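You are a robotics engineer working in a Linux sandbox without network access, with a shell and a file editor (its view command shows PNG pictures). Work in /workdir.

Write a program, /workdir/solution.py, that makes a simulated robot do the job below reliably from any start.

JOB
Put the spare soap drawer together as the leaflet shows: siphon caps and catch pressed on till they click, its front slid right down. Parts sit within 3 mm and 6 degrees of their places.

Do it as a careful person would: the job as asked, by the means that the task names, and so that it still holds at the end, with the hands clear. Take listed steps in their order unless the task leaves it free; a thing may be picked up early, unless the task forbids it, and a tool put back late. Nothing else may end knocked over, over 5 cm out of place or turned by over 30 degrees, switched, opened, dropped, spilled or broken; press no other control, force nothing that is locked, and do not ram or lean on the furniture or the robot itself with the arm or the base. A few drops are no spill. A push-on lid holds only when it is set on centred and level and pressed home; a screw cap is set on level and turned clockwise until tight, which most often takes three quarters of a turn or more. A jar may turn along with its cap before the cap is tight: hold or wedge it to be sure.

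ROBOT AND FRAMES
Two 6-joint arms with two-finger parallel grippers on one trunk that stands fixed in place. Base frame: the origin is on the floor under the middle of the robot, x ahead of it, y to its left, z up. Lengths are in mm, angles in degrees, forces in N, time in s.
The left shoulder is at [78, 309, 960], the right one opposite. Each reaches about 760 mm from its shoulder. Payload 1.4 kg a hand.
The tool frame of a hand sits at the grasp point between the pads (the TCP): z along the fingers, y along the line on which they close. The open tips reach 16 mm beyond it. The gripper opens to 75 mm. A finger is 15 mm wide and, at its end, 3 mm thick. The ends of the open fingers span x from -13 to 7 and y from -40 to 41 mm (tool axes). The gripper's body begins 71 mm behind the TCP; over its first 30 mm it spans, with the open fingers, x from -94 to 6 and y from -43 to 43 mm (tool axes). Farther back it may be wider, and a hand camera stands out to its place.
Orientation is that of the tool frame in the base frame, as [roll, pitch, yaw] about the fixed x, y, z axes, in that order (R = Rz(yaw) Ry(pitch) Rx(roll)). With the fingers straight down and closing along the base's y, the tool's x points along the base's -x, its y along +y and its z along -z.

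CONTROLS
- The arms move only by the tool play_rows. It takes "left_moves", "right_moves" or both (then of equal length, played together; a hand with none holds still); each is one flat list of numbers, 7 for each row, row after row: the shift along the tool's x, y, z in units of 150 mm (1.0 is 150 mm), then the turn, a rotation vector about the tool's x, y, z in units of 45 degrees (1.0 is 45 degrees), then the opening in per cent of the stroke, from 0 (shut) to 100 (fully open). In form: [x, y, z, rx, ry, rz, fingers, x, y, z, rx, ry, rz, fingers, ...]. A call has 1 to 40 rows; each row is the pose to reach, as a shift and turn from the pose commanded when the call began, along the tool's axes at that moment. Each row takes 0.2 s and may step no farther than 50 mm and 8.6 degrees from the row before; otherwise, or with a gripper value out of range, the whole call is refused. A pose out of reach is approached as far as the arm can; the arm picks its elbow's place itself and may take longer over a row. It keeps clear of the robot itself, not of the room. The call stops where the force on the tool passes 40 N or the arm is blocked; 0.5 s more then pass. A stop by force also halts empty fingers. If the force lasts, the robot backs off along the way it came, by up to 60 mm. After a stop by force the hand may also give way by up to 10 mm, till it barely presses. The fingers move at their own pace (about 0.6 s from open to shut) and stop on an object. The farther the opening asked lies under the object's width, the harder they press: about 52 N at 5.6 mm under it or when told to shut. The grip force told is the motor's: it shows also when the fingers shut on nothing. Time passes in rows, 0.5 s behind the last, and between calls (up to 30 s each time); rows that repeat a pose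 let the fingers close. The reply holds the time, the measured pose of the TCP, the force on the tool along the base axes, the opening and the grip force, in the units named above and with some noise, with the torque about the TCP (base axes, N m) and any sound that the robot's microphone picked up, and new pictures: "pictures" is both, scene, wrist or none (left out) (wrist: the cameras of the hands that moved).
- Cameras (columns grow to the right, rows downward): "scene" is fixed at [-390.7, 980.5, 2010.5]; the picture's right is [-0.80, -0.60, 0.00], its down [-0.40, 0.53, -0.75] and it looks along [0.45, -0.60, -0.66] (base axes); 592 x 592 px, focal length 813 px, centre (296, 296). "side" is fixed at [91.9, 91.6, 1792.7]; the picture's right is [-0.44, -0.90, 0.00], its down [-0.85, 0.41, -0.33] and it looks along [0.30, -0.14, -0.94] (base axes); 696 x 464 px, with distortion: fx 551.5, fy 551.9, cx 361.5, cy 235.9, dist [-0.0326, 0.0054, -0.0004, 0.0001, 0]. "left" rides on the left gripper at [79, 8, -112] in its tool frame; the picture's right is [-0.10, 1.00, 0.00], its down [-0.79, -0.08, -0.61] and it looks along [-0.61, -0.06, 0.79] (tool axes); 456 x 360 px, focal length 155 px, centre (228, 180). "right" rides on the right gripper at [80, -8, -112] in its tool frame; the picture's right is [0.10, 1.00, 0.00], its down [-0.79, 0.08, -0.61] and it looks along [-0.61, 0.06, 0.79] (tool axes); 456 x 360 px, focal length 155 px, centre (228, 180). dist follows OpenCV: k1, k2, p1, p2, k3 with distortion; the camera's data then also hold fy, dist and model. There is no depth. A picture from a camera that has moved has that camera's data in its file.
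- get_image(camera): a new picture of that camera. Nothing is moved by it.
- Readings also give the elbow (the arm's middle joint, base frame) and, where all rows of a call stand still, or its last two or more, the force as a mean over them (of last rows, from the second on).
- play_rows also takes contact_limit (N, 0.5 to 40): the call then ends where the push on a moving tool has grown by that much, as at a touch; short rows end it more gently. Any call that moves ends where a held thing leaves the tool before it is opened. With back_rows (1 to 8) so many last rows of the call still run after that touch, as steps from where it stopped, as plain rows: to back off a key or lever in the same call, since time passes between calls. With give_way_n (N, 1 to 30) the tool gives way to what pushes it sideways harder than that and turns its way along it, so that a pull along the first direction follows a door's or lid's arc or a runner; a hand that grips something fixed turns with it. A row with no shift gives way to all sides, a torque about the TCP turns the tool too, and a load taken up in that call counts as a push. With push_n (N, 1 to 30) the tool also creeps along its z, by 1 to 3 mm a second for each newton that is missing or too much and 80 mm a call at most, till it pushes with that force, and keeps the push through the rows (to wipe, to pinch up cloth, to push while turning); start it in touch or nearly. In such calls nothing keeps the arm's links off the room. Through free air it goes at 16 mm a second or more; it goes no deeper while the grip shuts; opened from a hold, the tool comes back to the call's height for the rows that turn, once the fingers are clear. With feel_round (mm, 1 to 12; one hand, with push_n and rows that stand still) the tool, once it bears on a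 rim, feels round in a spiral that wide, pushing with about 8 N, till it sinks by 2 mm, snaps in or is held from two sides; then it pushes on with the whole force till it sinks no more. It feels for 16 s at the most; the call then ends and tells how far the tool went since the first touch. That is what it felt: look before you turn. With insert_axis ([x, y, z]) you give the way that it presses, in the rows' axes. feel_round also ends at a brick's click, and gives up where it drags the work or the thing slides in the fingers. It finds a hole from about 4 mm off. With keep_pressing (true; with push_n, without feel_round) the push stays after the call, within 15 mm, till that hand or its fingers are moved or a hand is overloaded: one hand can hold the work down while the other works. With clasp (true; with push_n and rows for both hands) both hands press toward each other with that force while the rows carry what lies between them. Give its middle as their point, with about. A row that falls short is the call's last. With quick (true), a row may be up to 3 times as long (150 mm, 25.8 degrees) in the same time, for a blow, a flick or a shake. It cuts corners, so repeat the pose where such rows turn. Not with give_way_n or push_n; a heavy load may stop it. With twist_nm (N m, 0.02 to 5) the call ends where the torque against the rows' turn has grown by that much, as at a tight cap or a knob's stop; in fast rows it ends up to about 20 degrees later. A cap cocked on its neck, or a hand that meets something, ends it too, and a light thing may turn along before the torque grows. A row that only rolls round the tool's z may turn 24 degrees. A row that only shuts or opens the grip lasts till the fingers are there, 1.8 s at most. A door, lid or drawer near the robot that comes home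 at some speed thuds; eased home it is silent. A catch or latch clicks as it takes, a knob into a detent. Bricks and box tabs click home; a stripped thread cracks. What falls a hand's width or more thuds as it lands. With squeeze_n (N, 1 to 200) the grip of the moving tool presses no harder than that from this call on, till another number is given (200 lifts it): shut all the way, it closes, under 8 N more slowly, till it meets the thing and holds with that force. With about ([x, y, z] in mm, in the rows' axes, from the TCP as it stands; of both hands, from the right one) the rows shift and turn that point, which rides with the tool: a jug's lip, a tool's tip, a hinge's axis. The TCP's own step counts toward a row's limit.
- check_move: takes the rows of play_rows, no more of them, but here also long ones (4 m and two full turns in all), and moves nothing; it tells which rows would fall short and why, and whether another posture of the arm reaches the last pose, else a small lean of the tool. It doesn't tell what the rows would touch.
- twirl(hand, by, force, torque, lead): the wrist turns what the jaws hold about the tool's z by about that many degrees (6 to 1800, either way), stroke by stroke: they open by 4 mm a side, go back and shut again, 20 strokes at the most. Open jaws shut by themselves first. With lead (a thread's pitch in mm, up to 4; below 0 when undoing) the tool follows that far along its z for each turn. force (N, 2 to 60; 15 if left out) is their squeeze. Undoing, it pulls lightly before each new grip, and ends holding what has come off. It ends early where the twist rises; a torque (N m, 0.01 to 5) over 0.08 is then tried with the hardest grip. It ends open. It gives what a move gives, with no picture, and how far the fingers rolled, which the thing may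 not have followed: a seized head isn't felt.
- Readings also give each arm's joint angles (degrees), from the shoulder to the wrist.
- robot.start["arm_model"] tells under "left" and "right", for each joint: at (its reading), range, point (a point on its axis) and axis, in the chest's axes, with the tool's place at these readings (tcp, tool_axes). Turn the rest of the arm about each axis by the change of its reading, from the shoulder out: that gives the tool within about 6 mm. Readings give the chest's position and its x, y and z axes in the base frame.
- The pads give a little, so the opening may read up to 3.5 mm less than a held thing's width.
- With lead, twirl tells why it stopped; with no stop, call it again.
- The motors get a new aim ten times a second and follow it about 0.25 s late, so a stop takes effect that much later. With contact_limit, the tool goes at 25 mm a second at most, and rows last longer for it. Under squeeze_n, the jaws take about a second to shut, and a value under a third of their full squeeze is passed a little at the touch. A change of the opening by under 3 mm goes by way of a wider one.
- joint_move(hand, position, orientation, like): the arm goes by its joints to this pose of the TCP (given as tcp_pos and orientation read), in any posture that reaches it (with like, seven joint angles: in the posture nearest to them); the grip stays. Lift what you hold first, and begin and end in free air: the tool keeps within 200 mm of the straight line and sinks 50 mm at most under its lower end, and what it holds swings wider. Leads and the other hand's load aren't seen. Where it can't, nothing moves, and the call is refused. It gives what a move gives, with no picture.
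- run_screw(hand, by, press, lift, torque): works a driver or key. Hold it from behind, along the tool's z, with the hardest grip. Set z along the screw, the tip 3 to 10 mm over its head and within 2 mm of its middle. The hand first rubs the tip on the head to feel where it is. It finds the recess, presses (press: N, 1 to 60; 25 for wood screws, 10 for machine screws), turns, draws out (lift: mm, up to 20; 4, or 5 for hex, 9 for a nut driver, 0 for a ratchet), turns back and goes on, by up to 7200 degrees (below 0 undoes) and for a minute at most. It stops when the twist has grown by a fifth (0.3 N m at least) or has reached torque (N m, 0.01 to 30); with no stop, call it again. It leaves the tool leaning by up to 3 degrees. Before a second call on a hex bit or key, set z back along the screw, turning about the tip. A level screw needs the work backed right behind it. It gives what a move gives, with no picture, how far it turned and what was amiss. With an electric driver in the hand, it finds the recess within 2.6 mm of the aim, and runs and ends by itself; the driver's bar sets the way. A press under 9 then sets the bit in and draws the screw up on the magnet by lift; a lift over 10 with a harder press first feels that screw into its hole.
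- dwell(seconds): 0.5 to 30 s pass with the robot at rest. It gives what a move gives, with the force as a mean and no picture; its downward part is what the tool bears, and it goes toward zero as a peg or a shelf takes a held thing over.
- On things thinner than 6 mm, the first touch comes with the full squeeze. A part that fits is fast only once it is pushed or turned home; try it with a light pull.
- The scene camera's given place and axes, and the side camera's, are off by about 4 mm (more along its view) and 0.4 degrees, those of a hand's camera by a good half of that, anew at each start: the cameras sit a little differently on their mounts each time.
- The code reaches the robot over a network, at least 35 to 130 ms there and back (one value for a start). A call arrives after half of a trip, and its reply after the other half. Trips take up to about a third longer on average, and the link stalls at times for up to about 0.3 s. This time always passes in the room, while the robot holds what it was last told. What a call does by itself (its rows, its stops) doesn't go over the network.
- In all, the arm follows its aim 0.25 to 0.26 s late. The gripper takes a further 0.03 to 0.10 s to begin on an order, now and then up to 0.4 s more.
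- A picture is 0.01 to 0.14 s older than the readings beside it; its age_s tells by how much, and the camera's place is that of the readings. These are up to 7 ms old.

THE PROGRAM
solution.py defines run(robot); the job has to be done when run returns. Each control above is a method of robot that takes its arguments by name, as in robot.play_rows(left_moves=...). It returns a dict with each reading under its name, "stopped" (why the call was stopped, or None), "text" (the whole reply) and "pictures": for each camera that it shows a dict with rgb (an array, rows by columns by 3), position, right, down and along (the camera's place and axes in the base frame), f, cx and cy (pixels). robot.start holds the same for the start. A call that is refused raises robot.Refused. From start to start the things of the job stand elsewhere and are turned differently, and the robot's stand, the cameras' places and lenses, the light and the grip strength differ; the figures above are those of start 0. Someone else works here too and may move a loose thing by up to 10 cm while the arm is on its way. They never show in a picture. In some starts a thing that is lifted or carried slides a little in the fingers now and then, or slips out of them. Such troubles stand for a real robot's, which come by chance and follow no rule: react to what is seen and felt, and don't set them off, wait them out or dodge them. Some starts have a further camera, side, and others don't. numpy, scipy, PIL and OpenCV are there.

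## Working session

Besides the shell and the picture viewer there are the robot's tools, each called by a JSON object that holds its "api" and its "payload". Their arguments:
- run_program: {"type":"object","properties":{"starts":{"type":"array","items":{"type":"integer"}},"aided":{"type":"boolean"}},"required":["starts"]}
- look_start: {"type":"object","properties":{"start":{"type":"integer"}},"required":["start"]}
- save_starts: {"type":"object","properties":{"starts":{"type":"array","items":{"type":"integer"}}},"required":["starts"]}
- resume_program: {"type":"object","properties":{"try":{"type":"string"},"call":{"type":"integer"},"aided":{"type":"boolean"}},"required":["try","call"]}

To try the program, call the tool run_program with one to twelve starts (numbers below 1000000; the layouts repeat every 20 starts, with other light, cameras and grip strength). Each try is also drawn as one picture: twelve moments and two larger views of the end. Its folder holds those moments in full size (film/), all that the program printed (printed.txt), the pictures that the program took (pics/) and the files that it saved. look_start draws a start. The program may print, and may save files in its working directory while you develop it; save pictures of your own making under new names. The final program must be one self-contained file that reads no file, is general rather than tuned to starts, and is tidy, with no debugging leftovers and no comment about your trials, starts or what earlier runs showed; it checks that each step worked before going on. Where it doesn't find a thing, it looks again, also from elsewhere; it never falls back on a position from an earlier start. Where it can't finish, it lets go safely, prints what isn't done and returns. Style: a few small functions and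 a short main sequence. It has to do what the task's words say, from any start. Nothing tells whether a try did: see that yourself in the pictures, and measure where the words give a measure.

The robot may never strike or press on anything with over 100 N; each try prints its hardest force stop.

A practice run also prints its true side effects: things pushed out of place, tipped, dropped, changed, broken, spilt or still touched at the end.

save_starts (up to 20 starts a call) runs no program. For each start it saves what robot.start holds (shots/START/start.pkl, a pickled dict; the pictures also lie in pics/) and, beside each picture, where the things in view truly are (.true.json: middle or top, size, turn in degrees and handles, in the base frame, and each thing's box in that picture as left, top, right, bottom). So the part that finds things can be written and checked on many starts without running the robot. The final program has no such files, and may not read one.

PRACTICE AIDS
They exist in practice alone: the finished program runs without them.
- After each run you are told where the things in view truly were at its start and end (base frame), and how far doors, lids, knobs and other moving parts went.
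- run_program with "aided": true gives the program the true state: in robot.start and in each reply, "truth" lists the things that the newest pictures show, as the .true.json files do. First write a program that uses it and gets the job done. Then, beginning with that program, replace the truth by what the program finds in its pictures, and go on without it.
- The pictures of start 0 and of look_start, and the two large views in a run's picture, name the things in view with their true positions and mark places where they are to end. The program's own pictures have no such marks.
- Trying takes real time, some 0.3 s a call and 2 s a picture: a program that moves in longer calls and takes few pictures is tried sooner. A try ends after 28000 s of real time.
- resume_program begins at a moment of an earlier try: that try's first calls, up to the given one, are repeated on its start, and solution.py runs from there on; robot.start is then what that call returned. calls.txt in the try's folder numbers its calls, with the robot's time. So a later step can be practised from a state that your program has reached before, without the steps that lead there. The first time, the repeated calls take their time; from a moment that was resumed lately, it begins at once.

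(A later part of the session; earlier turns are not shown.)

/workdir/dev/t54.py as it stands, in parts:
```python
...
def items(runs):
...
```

{"api": "run_program", "payload": {"starts": [8000,8002,8003,8004,8006,8008,8009,8012,8014,8016,8017,8018], "aided": false}}

```text
start 8000: the program ran to its end; ended at 1255 s after 861 calls; force stops 0; side effects: none; picture: runs/038_start8000/film.png
truly, at the start (base frame, mm): softener cover middle [441.0, 189.0, 751.0], turned -112.0 degrees; liquid flap middle [535.0, 120.0, 767.0], turned -90.0 degrees; lint comb middle [535.0, 195.0, 767.0], turned -90.0 degrees; drawer front middle [478.0, -385.0, 769.0], turned 46.0 degrees; blue siphon cap middle [534.0, -294.0, 764.0], turned 83.0 degrees; green siphon cap middle [490.0, -280.0, 764.0], turned -90.0 degrees; release catch middle [415.0, -287.0, 739.0], turned -90.0 degrees
truly, at the end (base frame, mm): softener cover middle [524.0, -135.0, 790.0], turned -90.0 degrees; liquid flap middle [461.0, -101.0, 771.0], turned -90.0 degrees; lint comb middle [460.0, 20.0, 771.0], turned -89.0 degrees; drawer front middle [489.0, -207.0, 770.0], turned -90.0 degrees; blue siphon cap middle [524.0, -105.0, 772.0], turned 94.0 degrees; green siphon cap middle [524.0, -20.0, 772.0], turned -59.0 degrees; release catch middle [523.0, 33.0, 794.0], turned -90.0 degrees

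start 8002: the program ran to its end; ended at 956 s after 625 calls; force stops 0; side effects: none; picture: runs/038_start8002/film.png
truly, at the start (base frame, mm): softener cover middle [262.0, 68.0, 741.0], turned 81.0 degrees; liquid flap middle [435.0, 120.0, 767.0], turned -90.0 degrees; lint comb middle [435.0, 195.0, 767.0], turned -90.0 degrees; drawer front middle [383.0, -377.0, 769.0], turned 98.0 degrees; blue siphon cap middle [455.0, -280.0, 764.0], turned -90.0 degrees; green siphon cap middle [390.0, -280.0, 764.0], turned -90.0 degrees; release catch middle [317.0, -280.0, 739.0], turned 144.0 degrees; spare soap drawer middle [385.0, -72.0, 762.0], turned -90.0 degrees; dark work board middle [385.0, -80.0, 734.0], turned -90.0 degrees; drawer leaflet middle [658.0, -27.0, 853.0], turned -88.0 degrees
truly, at the end (base frame, mm): softener cover middle [422.0, -134.0, 790.0], turned -90.0 degrees; liquid flap middle [360.0, -100.0, 771.0], turned -90.0 degrees; lint comb middle [360.0, 20.0, 771.0], turned -90.0 degrees; drawer front middle [387.0, -207.0, 770.0], turned -90.0 degrees; blue siphon cap middle [423.0, -105.0, 772.0], turned -60.0 degrees; green siphon cap middle [423.0, -20.0, 772.0], turned -1.0 degrees; release catch middle [423.0, 33.0, 794.0], turned -90.0 degrees; spare soap drawer middle [386.0, -71.0, 762.0], turned -90.0 degrees; dark work board middle [385.0, -80.0, 734.0], turned -90.0 degrees

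start 8003: the program ran to its end; ended at 825 s after 571 calls; force stops 0; side effects: none; picture: runs/038_start8003/film.png
truly, at the start (base frame, mm): softener cover middle [234.0, 383.0, 744.0], turned -128.0 degrees; liquid flap middle [385.0, 270.0, 767.0], turned -90.0 degrees; lint comb middle [385.0, 345.0, 767.0], turned -90.0 degrees; drawer front middle [348.0, -230.0, 769.0], turned -55.0 degrees; blue siphon cap middle [405.0, -130.0, 764.0], turned -90.0 degrees; green siphon cap middle [340.0, -130.0, 764.0], turned -90.0 degrees; release catch middle [273.0, -117.0, 739.0], turned -84.0 degrees; spare soap drawer middle [335.0, 79.0, 762.0], turned -90.0 degrees; dark work board middle [335.0, 70.0, 734.0], turned -90.0 degrees; drawer leaflet middle [608.0, 159.0, 853.0], turned -95.0 degrees
truly, at the end (base frame, mm): softener cover middle [372.0, 15.0, 790.0], turned -90.0 degrees; liquid flap middle [309.0, 50.0, 771.0], turned -90.0 degrees; lint comb middle [309.0, 170.0, 771.0], turned -90.0 degrees; drawer front middle [336.0, -58.0, 770.0], turned -90.0 degrees; blue siphon cap middle [372.0, 45.0, 772.0], turned -75.0 degrees; green siphon cap middle [372.0, 130.0, 772.0], turned -60.0 degrees; release catch middle [372.0, 183.0, 794.0], turned -91.0 degrees; spare soap drawer middle [335.0, 79.0, 762.0], turned -90.0 degrees; dark work board middle [335.0, 70.0, 734.0], turned -90.0 degrees

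start 8004: the program ran to its end; ended at 730 s after 509 calls; force stops 0; side effects: none; picture: runs/038_start8004/film.png
truly, at the start (base frame, mm): softener cover middle [335.0, 277.0, 740.0], turned -64.0 degrees; liquid flap middle [385.0, 120.0, 767.0], turned -90.0 degrees; lint comb middle [385.0, 195.0, 767.0], turned -90.0 degrees; drawer front middle [335.0, -364.0, 769.0], turned -90.0 degrees; blue siphon cap middle [405.0, -280.0, 764.0], turned -90.0 degrees; green siphon cap middle [340.0, -280.0, 764.0], turned -90.0 degrees; release catch middle [295.0, -274.0, 739.0], turned 143.0 degrees; spare soap drawer middle [335.0, -72.0, 762.0], turned -90.0 degrees; dark work board middle [335.0, -80.0, 734.0], turned -90.0 degrees; drawer leaflet middle [613.0, -57.0, 853.0], turned -80.0 degrees
truly, at the end (base frame, mm): softener cover middle [373.0, -136.0, 790.0], turned -90.0 degrees; liquid flap middle [308.0, -101.0, 771.0], turned -90.0 degrees; lint comb middle [309.0, 19.0, 771.0], turned -90.0 degrees; drawer front middle [336.0, -208.0, 770.0], turned -90.0 degrees; blue siphon cap middle [372.0, -106.0, 772.0], turned -60.0 degrees; green siphon cap middle [372.0, -21.0, 772.0], turned -46.0 degrees; release catch middle [372.0, 32.0, 794.0], turned -91.0 degrees; spare soap drawer middle [335.0, -72.0, 762.0], turned -90.0 degrees; dark work board middle [335.0, -80.0, 734.0], turned -90.0 degrees

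start 8006: the program ran to its end; ended at 1043 s after 691 calls; force stops 0; side effects: none; picture: runs/038_start8006/film.png
truly, at the start (base frame, mm): softener cover middle [360.0, 225.0, 749.0], turned -23.0 degrees; liquid flap middle [485.0, 220.0, 767.0], turned -90.0 degrees; lint comb middle [485.0, 295.0, 767.0], turned -90.0 degrees; drawer front middle [435.0, -264.0, 769.0], turned -90.0 degrees; blue siphon cap middle [505.0, -180.0, 764.0], turned -90.0 degrees; green siphon cap middle [440.0, -180.0, 764.0], turned -90.0 degrees; release catch middle [365.0, -187.0, 739.0], turned -90.0 degrees
truly, at the end (base frame, mm): softener cover middle [476.0, -36.0, 790.0], turned -90.0 degrees; liquid flap middle [413.0, -1.0, 771.0], turned -90.0 degrees; lint comb middle [413.0, 118.0, 771.0], turned -90.0 degrees; drawer front middle [438.0, -109.0, 770.0], turned -90.0 degrees; blue siphon cap middle [475.0, -6.0, 772.0], turned -60.0 degrees; green siphon cap middle [476.0, 79.0, 772.0], turned -59.0 degrees; release catch middle [476.0, 131.0, 794.0], turned -89.0 degrees

start 8008: the program ran to its end; ended at 831 s after 570 calls; force stops 0; side effects: none; picture: runs/038_start8008/film.png
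truly, at the start (base frame, mm): softener cover middle [236.0, 14.0, 734.0], turned 90.0 degrees; liquid flap middle [435.0, 170.0, 767.0], turned -90.0 degrees; lint comb middle [435.0, 245.0, 767.0], turned -90.0 degrees; drawer front middle [385.0, -314.0, 769.0], turned -90.0 degrees; blue siphon cap middle [455.0, -230.0, 764.0], turned -90.0 degrees; green siphon cap middle [390.0, -230.0, 764.0], turned -90.0 degrees; release catch middle [315.0, -236.0, 739.0], turned -90.0 degrees; spare soap drawer middle [385.0, -21.0, 762.0], turned -90.0 degrees; dark work board middle [385.0, -30.0, 734.0], turned -90.0 degrees; drawer leaflet middle [662.0, -91.0, 853.0], turned -103.0 degrees
truly, at the end (base frame, mm): softener cover middle [423.0, -84.0, 790.0], turned -90.0 degrees; liquid flap middle [360.0, -50.0, 771.0], turned -90.0 degrees; lint comb middle [359.0, 70.0, 771.0], turned -90.0 degrees; drawer front middle [388.0, -157.0, 770.0], turned -90.0 degrees; blue siphon cap middle [423.0, -54.0, 772.0], turned -74.0 degrees; green siphon cap middle [423.0, 31.0, 772.0], turned -60.0 degrees; release catch middle [423.0, 83.0, 794.0], turned -89.0 degrees

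start 8009: the program ran to its end; ended at 777 s after 513 calls; force stops 0; side effects: none; picture: runs/038_start8009/film.png
truly, at the start (base frame, mm): softener cover middle [352.0, 304.0, 742.0], turned 100.0 degrees; liquid flap middle [435.0, 170.0, 767.0], turned -90.0 degrees; lint comb middle [435.0, 245.0, 767.0], turned -90.0 degrees; drawer front middle [385.0, -314.0, 769.0], turned -90.0 degrees; blue siphon cap middle [455.0, -230.0, 764.0], turned -90.0 degrees; green siphon cap middle [390.0, -230.0, 764.0], turned -90.0 degrees; release catch middle [308.0, -252.0, 739.0], turned -107.0 degrees
truly, at the end (base frame, mm): softener cover middle [423.0, -85.0, 790.0], turned -90.0 degrees; liquid flap middle [360.0, -50.0, 771.0], turned -90.0 degrees; lint comb middle [358.0, 70.0, 771.0], turned -90.0 degrees; drawer front middle [386.0, -158.0, 770.0], turned -90.0 degrees; blue siphon cap middle [422.0, -55.0, 772.0], turned -74.0 degrees; green siphon cap middle [422.0, 30.0, 772.0], turned -59.0 degrees; release catch middle [422.0, 83.0, 794.0], turned -90.0 degrees

start 8012: the program ran to its end; ended at 747 s after 482 calls; force stops 0; side effects: none; picture: runs/038_start8012/film.png
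truly, at the start (base frame, mm): softener cover middle [332.0, 321.0, 741.0], turned -61.0 degrees; liquid flap middle [435.0, 170.0, 767.0], turned -90.0 degrees; lint comb middle [435.0, 245.0, 767.0], turned -90.0 degrees; drawer front middle [385.0, -314.0, 769.0], turned -90.0 degrees; blue siphon cap middle [455.0, -230.0, 764.0], turned -90.0 degrees; green siphon cap middle [390.0, -230.0, 764.0], turned -90.0 degrees; release catch middle [348.0, -237.0, 739.0], turned 121.0 degrees; spare soap drawer middle [385.0, -22.0, 762.0], turned -90.0 degrees; dark work board middle [385.0, -30.0, 734.0], turned -90.0 degrees; drawer leaflet middle [656.0, -113.0, 853.0], turned -91.0 degrees
truly, at the end (base frame, mm): softener cover middle [424.0, -85.0, 790.0], turned -90.0 degrees; liquid flap middle [360.0, -51.0, 771.0], turned -90.0 degrees; lint comb middle [360.0, 69.0, 771.0], turned -90.0 degrees; drawer front middle [387.0, -159.0, 770.0], turned -90.0 degrees; blue siphon cap middle [423.0, -56.0, 772.0], turned -73.0 degrees; green siphon cap middle [423.0, 29.0, 772.0], turned -60.0 degrees; release catch middle [422.0, 82.0, 794.0], turned -90.0 degrees

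start 8014: the program ran to its end; ended at 796 s after 510 calls; force stops 0; side effects: none; picture: runs/038_start8014/film.png
truly, at the start (base frame, mm): softener cover middle [473.0, 378.0, 740.0], turned 34.0 degrees; liquid flap middle [435.0, 220.0, 767.0], turned -90.0 degrees; lint comb middle [435.0, 295.0, 767.0], turned -90.0 degrees; drawer front middle [385.0, -264.0, 769.0], turned -90.0 degrees; blue siphon cap middle [455.0, -180.0, 764.0], turned -90.0 degrees; green siphon cap middle [390.0, -180.0, 764.0], turned -90.0 degrees; release catch middle [315.0, -186.0, 739.0], turned -90.0 degrees
truly, at the end (base frame, mm): softener cover middle [423.0, -35.0, 790.0], turned -90.0 degrees; liquid flap middle [359.0, 0.0, 771.0], turned -90.0 degrees; lint comb middle [359.0, 120.0, 771.0], turned -90.0 degrees; drawer front middle [387.0, -108.0, 770.0], turned -90.0 degrees; blue siphon cap middle [423.0, -5.0, 772.0], turned -59.0 degrees; green siphon cap middle [422.0, 80.0, 772.0], turned -59.0 degrees; release catch middle [422.0, 133.0, 794.0], turned -90.0 degrees

start 8016: the program ran to its end; ended at 957 s after 661 calls; force stops 0; side effects: none; picture: runs/038_start8016/film.png
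truly, at the start (base frame, mm): softener cover middle [230.0, 265.0, 749.0], turned -110.0 degrees; liquid flap middle [385.0, 220.0, 767.0], turned -90.0 degrees; lint comb middle [385.0, 295.0, 767.0], turned -90.0 degrees; drawer front middle [325.0, -283.0, 769.0], turned 89.0 degrees; blue siphon cap middle [405.0, -180.0, 764.0], turned -90.0 degrees; green siphon cap middle [340.0, -180.0, 764.0], turned -90.0 degrees; release catch middle [265.0, -187.0, 739.0], turned -90.0 degrees; spare soap drawer middle [335.0, 28.0, 762.0], turned -90.0 degrees; dark work board middle [335.0, 20.0, 734.0], turned -90.0 degrees; drawer leaflet middle [586.0, -56.0, 853.0], turned -95.0 degrees
truly, at the end (base frame, mm): softener cover middle [372.0, -33.0, 790.0], turned -90.0 degrees; liquid flap middle [310.0, 0.0, 771.0], turned -89.0 degrees; lint comb middle [309.0, 120.0, 771.0], turned -90.0 degrees; drawer front middle [337.0, -108.0, 770.0], turned -90.0 degrees; blue siphon cap middle [373.0, -4.0, 772.0], turned -76.0 degrees; green siphon cap middle [372.0, 81.0, 772.0], turned -60.0 degrees; release catch middle [372.0, 133.0, 794.0], turned -90.0 degrees

start 8017: the program ran to its end; ended at 718 s after 494 calls; force stops 0; side effects: none; picture: runs/038_start8017/film.png
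truly, at the start (base frame, mm): softener cover middle [344.0, 293.0, 750.0], turned -99.0 degrees; liquid flap middle [435.0, 220.0, 767.0], turned -90.0 degrees; lint comb middle [435.0, 295.0, 767.0], turned -90.0 degrees; drawer front middle [385.0, -264.0, 769.0], turned -90.0 degrees; blue siphon cap middle [455.0, -180.0, 764.0], turned -90.0 degrees; green siphon cap middle [363.0, -174.0, 764.0], turned 24.0 degrees; release catch middle [315.0, -186.0, 739.0], turned -90.0 degrees; spare soap drawer middle [385.0, 29.0, 762.0], turned -90.0 degrees; dark work board middle [385.0, 20.0, 734.0], turned -90.0 degrees; drawer leaflet middle [671.0, 26.0, 853.0], turned -101.0 degrees
truly, at the end (base frame, mm): softener cover middle [422.0, -34.0, 790.0], turned -90.0 degrees; liquid flap middle [359.0, 0.0, 771.0], turned -90.0 degrees; lint comb middle [358.0, 121.0, 771.0], turned -90.0 degrees; drawer front middle [386.0, -107.0, 770.0], turned -90.0 degrees; blue siphon cap middle [422.0, -4.0, 772.0], turned -61.0 degrees; green siphon cap middle [422.0, 81.0, 772.0], turned 44.0 degrees; release catch middle [422.0, 133.0, 794.0], turned -91.0 degrees

start 8018: the program ran to its end; ended at 774 s after 531 calls; force stops 0; side effects: none; picture: runs/038_start8018/film.png
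truly, at the start (base frame, mm): softener cover middle [403.0, 223.0, 739.0], turned -10.0 degrees; liquid flap middle [385.0, 70.0, 767.0], turned -90.0 degrees; lint comb middle [385.0, 145.0, 767.0], turned -90.0 degrees; drawer front middle [335.0, -414.0, 769.0], turned -90.0 degrees; blue siphon cap middle [405.0, -330.0, 764.0], turned -90.0 degrees; green siphon cap middle [340.0, -330.0, 764.0], turned -90.0 degrees; release catch middle [265.0, -337.0, 739.0], turned -90.0 degrees; spare soap drawer middle [335.0, -122.0, 762.0], turned -90.0 degrees; dark work board middle [335.0, -130.0, 734.0], turned -90.0 degrees; drawer leaflet middle [604.0, -56.0, 853.0], turned -93.0 degrees
truly, at the end (base frame, mm): softener cover middle [373.0, -187.0, 790.0], turned -90.0 degrees; liquid flap middle [309.0, -151.0, 771.0], turned -90.0 degrees; lint comb middle [309.0, -32.0, 771.0], turned -90.0 degrees; drawer front middle [336.0, -260.0, 770.0], turned -90.0 degrees; blue siphon cap middle [373.0, -157.0, 772.0], turned -61.0 degrees; green siphon cap middle [373.0, -72.0, 772.0], turned -60.0 degrees; release catch middle [373.0, -19.0, 794.0], turned -90.0 degrees; spare soap drawer middle [336.0, -123.0, 762.0], turned -90.0 degrees; dark work board middle [335.0, -130.0, 734.0], turned -90.0 degrees
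```

```bash
cd /workdir; cat runs/038_*/printed.txt | head; ls runs/038_start8000/film; head -c 500 runs/038_start8000/calls.txt; echo; grep -il 'thud\|slip\|left the\|stopped' runs/038_*/calls.txt; cat > dev/t150.py <<'E'
import numpy as np
# order: cover flap comb front blue green catch (x,y,z,yaw)
D={8000:[(524,-135,790,-90),(461,-101,771,-90),(460,20,771,-89),(489,-207,770,-90),(524,-105,772,0),(524,-20,772,0),(523,33,794,-90)],
8002:[(422,-134,790,-90),(360,-100,771,-90),(360,20,771,-90),(387,-207,770,-90),(423,-105,772,0),(423,-20,772,0),(423,33,794,-90)],
8003:[(372,15,790,-90),(309,50,771,-90),(309,170,771,-90),(336,-58,770,-90),(372,45,772,0),(372,130,772,0),(372,183,794,-91)],
8004:[(373,-136,790,-90),(308,-101,771,-90),(309,19,771,-90),(336,-208,770,-90),(372,-106,772,0),(372,-21,772,0),(372,32,794,-91)],
8006:[(476,-36,790,-90),(413,-1,771,-90),(413,118,771,-90),(438,-109,770,-90),(475,-6,772,0),(476,79,772,0),(476,131,794,-89)],
8008:[(423,-84,790,-90),(360,-50,771,-90),(359,70,771,-90),(388,-157,770,-90),(423,-54,772,0),(423,31,772,0),(423,83,794,-89)],
8009:[(423,-85,790,-90),(360,-50,771,-90),(358,70,771,-90),(386,-158,770,-90),(422,-55,772,0),(422,30,772,0),(422,83,794,-90)],
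8012:[(424,-85,790,-90),(360,-51,771,-90),(360,69,771,-90),(387,-159,770,-90),(423,-56,772,0),(423,29,772,0),(422,82,794,-90)],
8014:[(423,-35,790,-90),(359,0,771,-90),(359,120,771,-90),(387,-108,770,-90),(423,-5,772,0),(422,80,772,0),(422,133,794,-90)],
8016:[(372,-33,790,-90),(310,0,771,-89),(309,120,771,-90),(337,-108,770,-90),(373,-4,772,0),(372,81,772,0),(372,133,794,-90)],
8017:[(422,-34,790,-90),(359,0,771,-90),(358,121,771,-90),(386,-107,770,-90),(422,-4,772,0),(422,81,772,0),(422,133,794,-91)],
8018:[(373,-187,790,-90),(309,-151,771,-90),(309,-32,771,-90),(336,-260,770,-90),(373,-157,772,0),(373,-72,772,0),(373,-19,794,-90)]}
N=np.array([(36.75,-54.35,790),(-26.8,-20,771),(-26.8,100,771),(0,-128.3,770),(36.7,-25,772),(36.7,60,772),(36.8,112.4,794)])
for s,d in D.items():
    d=np.array(d,float);p=d[:,0]+1j*d[:,1];n=N[:,0]+1j*N[:,1];k=slice(4,7)
    r=((p[k]-p[k].mean())*np.conj(n[k]-n[k].mean())).sum();r/=abs(r)
    e=np.hypot(abs((p-p[k].mean())/r+n[k].mean()-n),d[:,2]-N[:,2])
    print(s,'worst mm %.1f'%e.max(),'worst deg %.1f'%abs(d[[0,1,2,3,6],3]+90-np.degrees(np.angle(r))).max())
E
python dev/t150.py; cmp solution.py runs/038_start8018/solution.py && echo same
```

```text
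00_0s.png
01_54s.png
02_101s.png
03_142s.png
04_200s.png
05_312s.png
06_429s.png
07_659s.png
08_772s.png
09_903s.png
10_1110s.png
11_1255s.png
1 5.3 s play_rows
2 5.3 s get_image
3 9.8 s get_image
4 12.8 s play_rows
5 12.8 s get_image
6 14.7 s play_rows
7 14.7 s get_image
8 16.8 s play_rows
9 16.9 s get_image
10 31.7 s play_rows
11 32.7 s play_rows
12 37.2 s play_rows
13 37.3 s get_image
14 39.1 s play_rows
15 39.1 s get_image
16 41.2 s play_rows
17 41.3 s get_image
18 48.8 s play_rows
19 49.7 s play_rows
20 54.4 s play_rows
21 55.4 s play_rows
22 55.5 s get_image
23 57.2 s play_rows
24 58.5 s play_rows
25 59.9 s play_rows
26 61.3 s pl
8000 worst mm 1.6 worst deg 0.6
8002 worst mm 1.3 worst deg 0.0
8003 worst mm 0.9 worst deg 1.0
8004 worst mm 1.3 worst deg 1.0
8006 worst mm 1.4 worst deg 1.4
8008 worst mm 1.7 worst deg 1.0
8009 worst mm 1.5 worst deg 0.0
8012 worst mm 1.3 worst deg 0.4
8014 worst mm 0.9 worst deg 0.5
8016 worst mm 1.3 worst deg 0.5
8017 worst mm 1.0 worst deg 1.0
8018 worst mm 1.0 worst deg 0.0
same
```

View /workdir/runs/038_start8000/film.png

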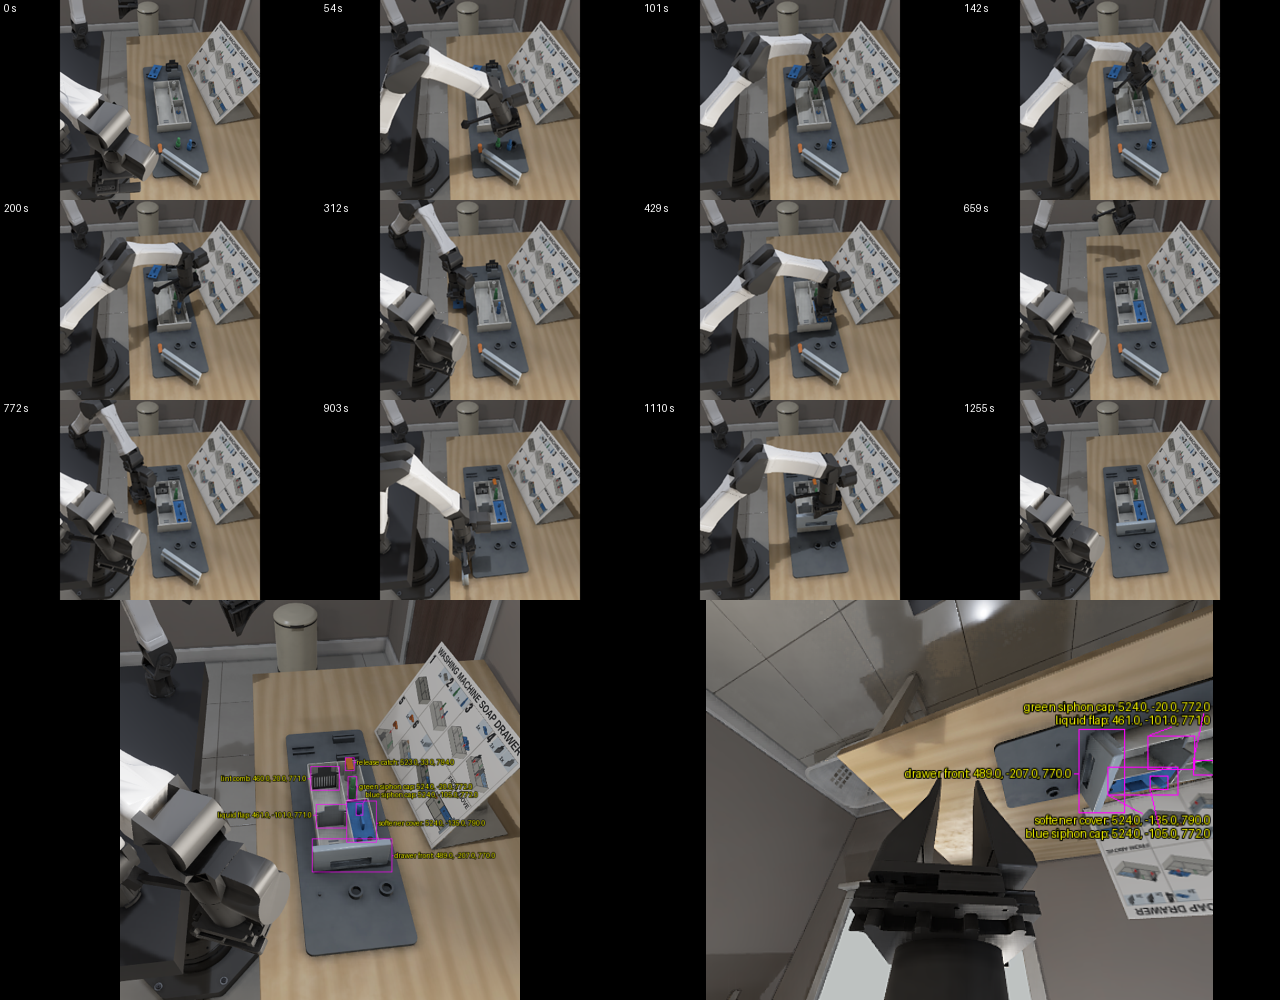

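{"api": "run_program", "payload": {"starts": [8001,8005,8007,8010,8011,8013,8015,8019], "aided": false}}

```text
start 8001: the program ran to its end; ended at 950 s after 659 calls; force stops 0; side effects: none; picture: runs/039_start8001/film.png
truly, at the start (base frame, mm): softener cover middle [267.0, 222.0, 743.0], turned 70.0 degrees; liquid flap middle [435.0, 120.0, 767.0], turned -90.0 degrees; lint comb middle [435.0, 195.0, 767.0], turned -90.0 degrees; drawer front middle [385.0, -364.0, 769.0], turned -90.0 degrees; blue siphon cap middle [455.0, -280.0, 764.0], turned -90.0 degrees; green siphon cap middle [390.0, -280.0, 764.0], turned -90.0 degrees; release catch middle [344.0, -295.0, 739.0], turned 113.0 degrees; spare soap drawer middle [385.0, -72.0, 762.0], turned -90.0 degrees; dark work board middle [385.0, -80.0, 734.0], turned -90.0 degrees; drawer leaflet middle [628.0, -117.0, 853.0], turned -92.0 degrees
truly, at the end (base frame, mm): softener cover middle [422.0, -133.0, 790.0], turned -90.0 degrees; liquid flap middle [359.0, -100.0, 771.0], turned -90.0 degrees; lint comb middle [358.0, 20.0, 771.0], turned -90.0 degrees; drawer front middle [385.0, -207.0, 770.0], turned -90.0 degrees; blue siphon cap middle [422.0, -104.0, 772.0], turned -60.0 degrees; green siphon cap middle [422.0, -19.0, 772.0], turned -45.0 degrees; release catch middle [422.0, 34.0, 794.0], turned -89.0 degrees; spare soap drawer middle [385.0, -70.0, 762.0], turned -90.0 degrees; dark work board middle [385.0, -80.0, 734.0], turned -90.0 degrees

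start 8005: the program ran to its end; ended at 1085 s after 753 calls; force stops 0; side effects: none; picture: runs/039_start8005/film.png
truly, at the start (base frame, mm): softener cover middle [504.0, 384.0, 734.0], turned 163.0 degrees; liquid flap middle [485.0, 220.0, 767.0], turned -90.0 degrees; lint comb middle [485.0, 295.0, 767.0], turned -90.0 degrees; drawer front middle [435.0, -264.0, 769.0], turned -90.0 degrees; blue siphon cap middle [488.0, -200.0, 764.0], turned -48.0 degrees; green siphon cap middle [440.0, -180.0, 764.0], turned -90.0 degrees; release catch middle [365.0, -187.0, 739.0], turned -90.0 degrees; spare soap drawer middle [435.0, 28.0, 762.0], turned -90.0 degrees; dark work board middle [435.0, 20.0, 734.0], turned -90.0 degrees; drawer leaflet middle [697.0, 80.0, 853.0], turned -98.0 degrees
truly, at the end (base frame, mm): softener cover middle [475.0, -35.0, 790.0], turned -90.0 degrees; liquid flap middle [411.0, -1.0, 771.0], turned -90.0 degrees; lint comb middle [411.0, 119.0, 771.0], turned -90.0 degrees; drawer front middle [438.0, -108.0, 770.0], turned -90.0 degrees; blue siphon cap middle [474.0, -6.0, 772.0], turned -38.0 degrees; green siphon cap middle [474.0, 79.0, 772.0], turned -59.0 degrees; release catch middle [474.0, 132.0, 794.0], turned -92.0 degrees

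start 8007: the program ran to its end; ended at 1036 s after 694 calls; force stops 0; side effects: none; picture: runs/039_start8007/film.png
truly, at the start (base frame, mm): softener cover middle [468.0, 407.0, 741.0], turned 165.0 degrees; liquid flap middle [435.0, 270.0, 767.0], turned -90.0 degrees; lint comb middle [435.0, 345.0, 767.0], turned -90.0 degrees; drawer front middle [391.0, -230.0, 769.0], turned -147.0 degrees; blue siphon cap middle [455.0, -130.0, 764.0], turned -90.0 degrees; green siphon cap middle [390.0, -130.0, 764.0], turned -90.0 degrees; release catch middle [315.0, -137.0, 739.0], turned -90.0 degrees; spare soap drawer middle [385.0, 78.0, 762.0], turned -90.0 degrees; dark work board middle [385.0, 70.0, 734.0], turned -90.0 degrees; drawer leaflet middle [661.0, 62.0, 853.0], turned -85.0 degrees
truly, at the end (base frame, mm): softener cover middle [423.0, 15.0, 790.0], turned -90.0 degrees; liquid flap middle [358.0, 49.0, 771.0], turned -90.0 degrees; lint comb middle [359.0, 169.0, 771.0], turned -90.0 degrees; drawer front middle [386.0, -58.0, 770.0], turned -90.0 degrees; blue siphon cap middle [422.0, 45.0, 772.0], turned -74.0 degrees; green siphon cap middle [422.0, 130.0, 772.0], turned -75.0 degrees; release catch middle [422.0, 182.0, 794.0], turned -90.0 degrees; spare soap drawer middle [386.0, 78.0, 762.0], turned -90.0 degrees; dark work board middle [385.0, 70.0, 734.0], turned -90.0 degrees

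start 8010: the program ran to its end; ended at 904 s after 614 calls; force stops 0; side effects: none; picture: runs/039_start8010/film.png
truly, at the start (base frame, mm): softener cover middle [432.0, 218.0, 740.0], turned -22.0 degrees; liquid flap middle [485.0, 70.0, 767.0], turned -90.0 degrees; lint comb middle [485.0, 145.0, 767.0], turned -90.0 degrees; drawer front middle [435.0, -414.0, 769.0], turned -90.0 degrees; blue siphon cap middle [505.0, -330.0, 764.0], turned -90.0 degrees; green siphon cap middle [412.0, -334.0, 764.0], turned -76.0 degrees; release catch middle [365.0, -337.0, 739.0], turned -90.0 degrees
truly, at the end (base frame, mm): softener cover middle [474.0, -184.0, 790.0], turned -90.0 degrees; liquid flap middle [410.0, -150.0, 771.0], turned -90.0 degrees; lint comb middle [410.0, -31.0, 771.0], turned -90.0 degrees; drawer front middle [437.0, -258.0, 770.0], turned -90.0 degrees; blue siphon cap middle [473.0, -155.0, 772.0], turned -75.0 degrees; green siphon cap middle [473.0, -70.0, 772.0], turned -45.0 degrees; release catch middle [473.0, -18.0, 794.0], turned -90.0 degrees; spare soap drawer middle [436.0, -122.0, 762.0], turned -90.0 degrees; dark work board middle [435.0, -130.0, 734.0], turned -90.0 degrees

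start 8011: the program ran to its end; ended at 1573 s after 1076 calls; force stops 0; side effects: none; picture: runs/039_start8011/film.png
truly, at the start (base frame, mm): softener cover middle [270.0, 316.0, 747.0], turned -74.0 degrees; liquid flap middle [385.0, 220.0, 767.0], turned -90.0 degrees; lint comb middle [385.0, 295.0, 767.0], turned -90.0 degrees; drawer front middle [342.0, -264.0, 769.0], turned 96.0 degrees; blue siphon cap middle [405.0, -180.0, 764.0], turned -90.0 degrees; green siphon cap middle [340.0, -180.0, 764.0], turned -90.0 degrees; release catch middle [278.0, -176.0, 739.0], turned 171.0 degrees; spare soap drawer middle [335.0, 29.0, 762.0], turned -90.0 degrees; dark work board middle [335.0, 20.0, 734.0], turned -90.0 degrees; drawer leaflet middle [597.0, -96.0, 853.0], turned -95.0 degrees
truly, at the end (base frame, mm): softener cover middle [377.0, -28.0, 790.0], turned -91.0 degrees; liquid flap middle [315.0, 7.0, 771.0], turned -90.0 degrees; lint comb middle [315.0, 127.0, 771.0], turned -91.0 degrees; drawer front middle [340.0, -101.0, 770.0], turned -91.0 degrees; blue siphon cap middle [378.0, 1.0, 772.0], turned -60.0 degrees; green siphon cap middle [379.0, 86.0, 772.0], turned -60.0 degrees; release catch middle [379.0, 139.0, 794.0], turned -91.0 degrees

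start 8013: the program ran to its end; ended at 960 s after 655 calls; force stops 0; side effects: none; picture: runs/039_start8013/film.png
truly, at the start (base frame, mm): softener cover middle [522.0, 287.0, 740.0], turned 122.0 degrees; liquid flap middle [485.0, 120.0, 767.0], turned -90.0 degrees; lint comb middle [485.0, 195.0, 767.0], turned -90.0 degrees; drawer front middle [435.0, -364.0, 769.0], turned -90.0 degrees; blue siphon cap middle [505.0, -280.0, 764.0], turned -90.0 degrees; green siphon cap middle [440.0, -280.0, 764.0], turned -90.0 degrees; release catch middle [389.0, -288.0, 739.0], turned 29.0 degrees; spare soap drawer middle [435.0, -72.0, 762.0], turned -90.0 degrees; dark work board middle [435.0, -80.0, 734.0], turned -90.0 degrees; drawer leaflet middle [697.0, -100.0, 853.0], turned -84.0 degrees
truly, at the end (base frame, mm): softener cover middle [472.0, -135.0, 790.0], turned -90.0 degrees; liquid flap middle [409.0, -101.0, 771.0], turned -90.0 degrees; lint comb middle [409.0, 19.0, 771.0], turned -90.0 degrees; drawer front middle [436.0, -208.0, 770.0], turned -90.0 degrees; blue siphon cap middle [472.0, -105.0, 772.0], turned -60.0 degrees; green siphon cap middle [472.0, -20.0, 772.0], turned -60.0 degrees; release catch middle [472.0, 32.0, 794.0], turned -91.0 degrees

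start 8015: the program ran to its end; ended at 922 s after 593 calls; force stops 0; side effects: none; picture: runs/039_start8015/film.png
truly, at the start (base frame, mm): softener cover middle [285.0, 340.0, 751.0], turned -77.0 degrees; liquid flap middle [385.0, 270.0, 767.0], turned -90.0 degrees; lint comb middle [385.0, 345.0, 767.0], turned -90.0 degrees; drawer front middle [346.0, -240.0, 769.0], turned 84.0 degrees; blue siphon cap middle [405.0, -130.0, 764.0], turned -90.0 degrees; green siphon cap middle [359.0, -113.0, 764.0], turned 154.0 degrees; release catch middle [265.0, -137.0, 739.0], turned -90.0 degrees; spare soap drawer middle [335.0, 78.0, 762.0], turned -90.0 degrees; dark work board middle [335.0, 70.0, 734.0], turned -90.0 degrees; drawer leaflet middle [615.0, 113.0, 853.0], turned -102.0 degrees
truly, at the end (base frame, mm): softener cover middle [373.0, 16.0, 790.0], turned -90.0 degrees; liquid flap middle [309.0, 50.0, 771.0], turned -90.0 degrees; lint comb middle [309.0, 170.0, 771.0], turned -90.0 degrees; drawer front middle [336.0, -57.0, 770.0], turned -90.0 degrees; blue siphon cap middle [372.0, 45.0, 772.0], turned -75.0 degrees; green siphon cap middle [372.0, 130.0, 772.0], turned 136.0 degrees; release catch middle [372.0, 183.0, 794.0], turned -92.0 degrees; spare soap drawer middle [336.0, 79.0, 762.0], turned -90.0 degrees; dark work board middle [335.0, 70.0, 734.0], turned -90.0 degrees

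start 8019: the program ran to its end; ended at 837 s after 558 calls; force stops 0; side effects: none; picture: runs/039_start8019/film.png
truly, at the start (base frame, mm): softener cover middle [282.0, 140.0, 750.0], turned -121.0 degrees; liquid flap middle [435.0, 120.0, 767.0], turned -90.0 degrees; lint comb middle [435.0, 195.0, 767.0], turned -90.0 degrees; drawer front middle [402.0, -378.0, 769.0], turned -58.0 degrees; blue siphon cap middle [455.0, -280.0, 764.0], turned -90.0 degrees; green siphon cap middle [390.0, -280.0, 764.0], turned -90.0 degrees; release catch middle [352.0, -262.0, 739.0], turned 108.0 degrees; spare soap drawer middle [385.0, -72.0, 762.0], turned -90.0 degrees; dark work board middle [385.0, -80.0, 734.0], turned -90.0 degrees; drawer leaflet middle [656.0, -23.0, 853.0], turned -96.0 degrees
truly, at the end (base frame, mm): softener cover middle [424.0, -137.0, 790.0], turned -90.0 degrees; liquid flap middle [361.0, -103.0, 771.0], turned -90.0 degrees; lint comb middle [360.0, 17.0, 771.0], turned -90.0 degrees; drawer front middle [387.0, -211.0, 770.0], turned -90.0 degrees; blue siphon cap middle [424.0, -107.0, 772.0], turned -59.0 degrees; green siphon cap middle [424.0, -22.0, 772.0], turned -45.0 degrees; release catch middle [424.0, 30.0, 794.0], turned -90.0 degrees; spare soap drawer middle [387.0, -74.0, 762.0], turned -90.0 degrees; dark work board middle [385.0, -80.0, 734.0], turned -90.0 degrees
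```

```bash
cd /workdir; cat runs/039_*/printed.txt | head; python - <<'E'
s=open('dev/t150.py').read()
new='''D={8001:[(422,-133,790,-90),(359,-100,771,-90),(358,20,771,-90),(385,-207,770,-90),(422,-104,772,0),(422,-19,772,0),(422,34,794,-89)],
8005:[(475,-35,790,-90),(411,-1,771,-90),(411,119,771,-90),(438,-108,770,-90),(474,-6,772,0),(474,79,772,0),(474,132,794,-92)],
8007:[(423,15,790,-90),(358,49,771,-90),(359,169,771,-90),(386,-58,770,-90),(422,45,772,0),(422,130,772,0),(422,182,794,-90)],
8010:[(474,-184,790,-90),(410,-150,771,-90),(410,-31,771,-90),(437,-258,770,-90),(473,-155,772,0),(473,-70,772,0),(473,-18,794,-90)],
8011:[(377,-28,790,-91),(315,7,771,-90),(315,127,771,-91),(340,-101,770,-91),(378,1,772,0),(379,86,772,0),(379,139,794,-91)],
8013:[(472,-135,790,-90),(409,-101,771,-90),(409,19,771,-90),(436,-208,770,-90),(472,-105,772,0),(472,-20,772,0),(472,32,794,-91)],
8015:[(373,16,790,-90),(309,50,771,-90),(309,170,771,-90),(336,-57,770,-90),(372,45,772,0),(372,130,772,0),(372,183,794,-92)],
8019:[(424,-137,790,-90),(361,-103,771,-90),(360,17,771,-90),(387,-211,770,-90),(424,-107,772,0),(424,-22,772,0),(424,30,794,-90)]}
'''
exec('import numpy as np\n'+new+s[s.index('N=np'):])
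import glob,cv2,numpy as np
ims=[cv2.resize(cv2.imread(d+'/film.png')[660:960,200:500],(360,360),interpolation=cv2.INTER_CUBIC) for d in sorted(glob.glob('runs/03[89]_*'))]
cv2.imwrite('v/ends.png',np.vstack([np.hstack(ims[i:i+5]) for i in range(0,20,5)]))
E
cmp solution.py runs/039_start8019/solution.py && echo same; sed -n '/^def press/,$p' solution.py
```

```text
8001 worst mm 1.3 worst deg 1.0
8005 worst mm 1.3 worst deg 2.0
8007 worst mm 1.1 worst deg 0.0
8010 worst mm 1.0 worst deg 0.0
8011 worst mm 1.1 worst deg 0.6
8013 worst mm 1.0 worst deg 1.0
8015 worst mm 1.3 worst deg 2.0
8019 worst mm 1.0 worst deg 0.0
same
def press(arm, part, seat):
    """Presses a part home with the tips of the shut fingers."""
    top = apply(seat, Z * part.corners[:, 2].max())
    tool = pose(top - apply(arm.T, 16 * Z)) @ arm.T

    def path(height):
        return raised(tool, height)

    arm.set_opening(0)
    arm.lower(path, 7)
    arm.settle(path(6), 0.8)
    arm.lower(path, -8, part.push, 3)
    arm.ease()
    arm.go(raised(arm.T, 40), 6)


def check_seat(arm, part):
    """Looks whether the part has stayed in its seat. One that has popped up there is pressed home again."""
    view, scene = arm.look(), arm.scene
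    seat, scene.jostled = scene.drawer.T @ part.seat, 0.1
    share = best_fit([view], part, [seat], doubt(1, 1, 1, 1, 1, 1))
    if share > 0.45 and part.apart(seat, part.T) < 5 and not part.seated:
        if part.clicks:
            press(arm, part, seat)
        else:
            part.seated = True
    if not part.seated:
        raise Trouble("it has not stayed in its place")


def recover(arm, origin):
    """Frees the hand after a mishap. A loose part that it still holds goes back to where it came from."""
    for place in (origin, origin, None):
        with suppress(Trouble):
            arm.ease()
            loose = arm.held and arm.width > 1 and not arm.held.seated
            return set_down(arm, place) if loose and place is not None else release(arm)


def carry(part, move, last):
    """Carries a part into its seat or to a stop. After a mishap its place is unknown."""
    origin, end = (tool @ inv(move.grasp.T) for tool in (move.start, move.end))
    try:
        pick(part, move)
        if last:
            insert(move.arm, end)
            check_seat(move.arm, part)
        else:
            set_down(move.arm, end)
            part.doubt, part.haunts = STANDING, [end]
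            part.T = None if part.fallen else end   # unless it stands, it may roll or tip
    except Trouble as trouble:
        recover(move.arm, origin)
        part.failed.append(move.start)
        part.T, part.haunts = None, [origin]


def assemble(arms, part):
    """Brings one part into its seat. Where no way is found, it may have been seen wrongly and is looked for anew."""
    scene, impasses = arms[0].scene, 0
    for moves_left in range(10, -1, -1):
        for arm in arms:
            park(arm)
        survey(arms, [other for other in scene.parts if other is part or other.haunts], impasses)
        if part.seated:
            return
        if part.T is None or impasses > 3 or not moves_left:
            raise Trouble(f"the {part.name} " + ("was not found" if part.T is None else "could not be put in place"))
        thing, move, last = plan(arms, part)
        if move:
            carry(thing, move, last)
            scene.follow_drawer()
            arms = sorted(arms, key=lambda arm: arm is not move.arm)
        else:
            part.T, impasses = None, impasses + 1


def run(robot):
    scene = Scene()
    arms = [Arm(robot, side, scene) for side in ("right", "left")]
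    try:
        park(arms[1])
        find_board(arms[0])
        survey(arms, scene.parts)
        for part in scene.parts:
            assemble(arms, part)
    except Trouble as trouble:
        print(f"Stopped: {trouble}. Not fitted:", ", ".join(part.name for part in scene.parts if not part.seated))
    for arm in arms:
        with suppress(Trouble):
            park(arm)
```

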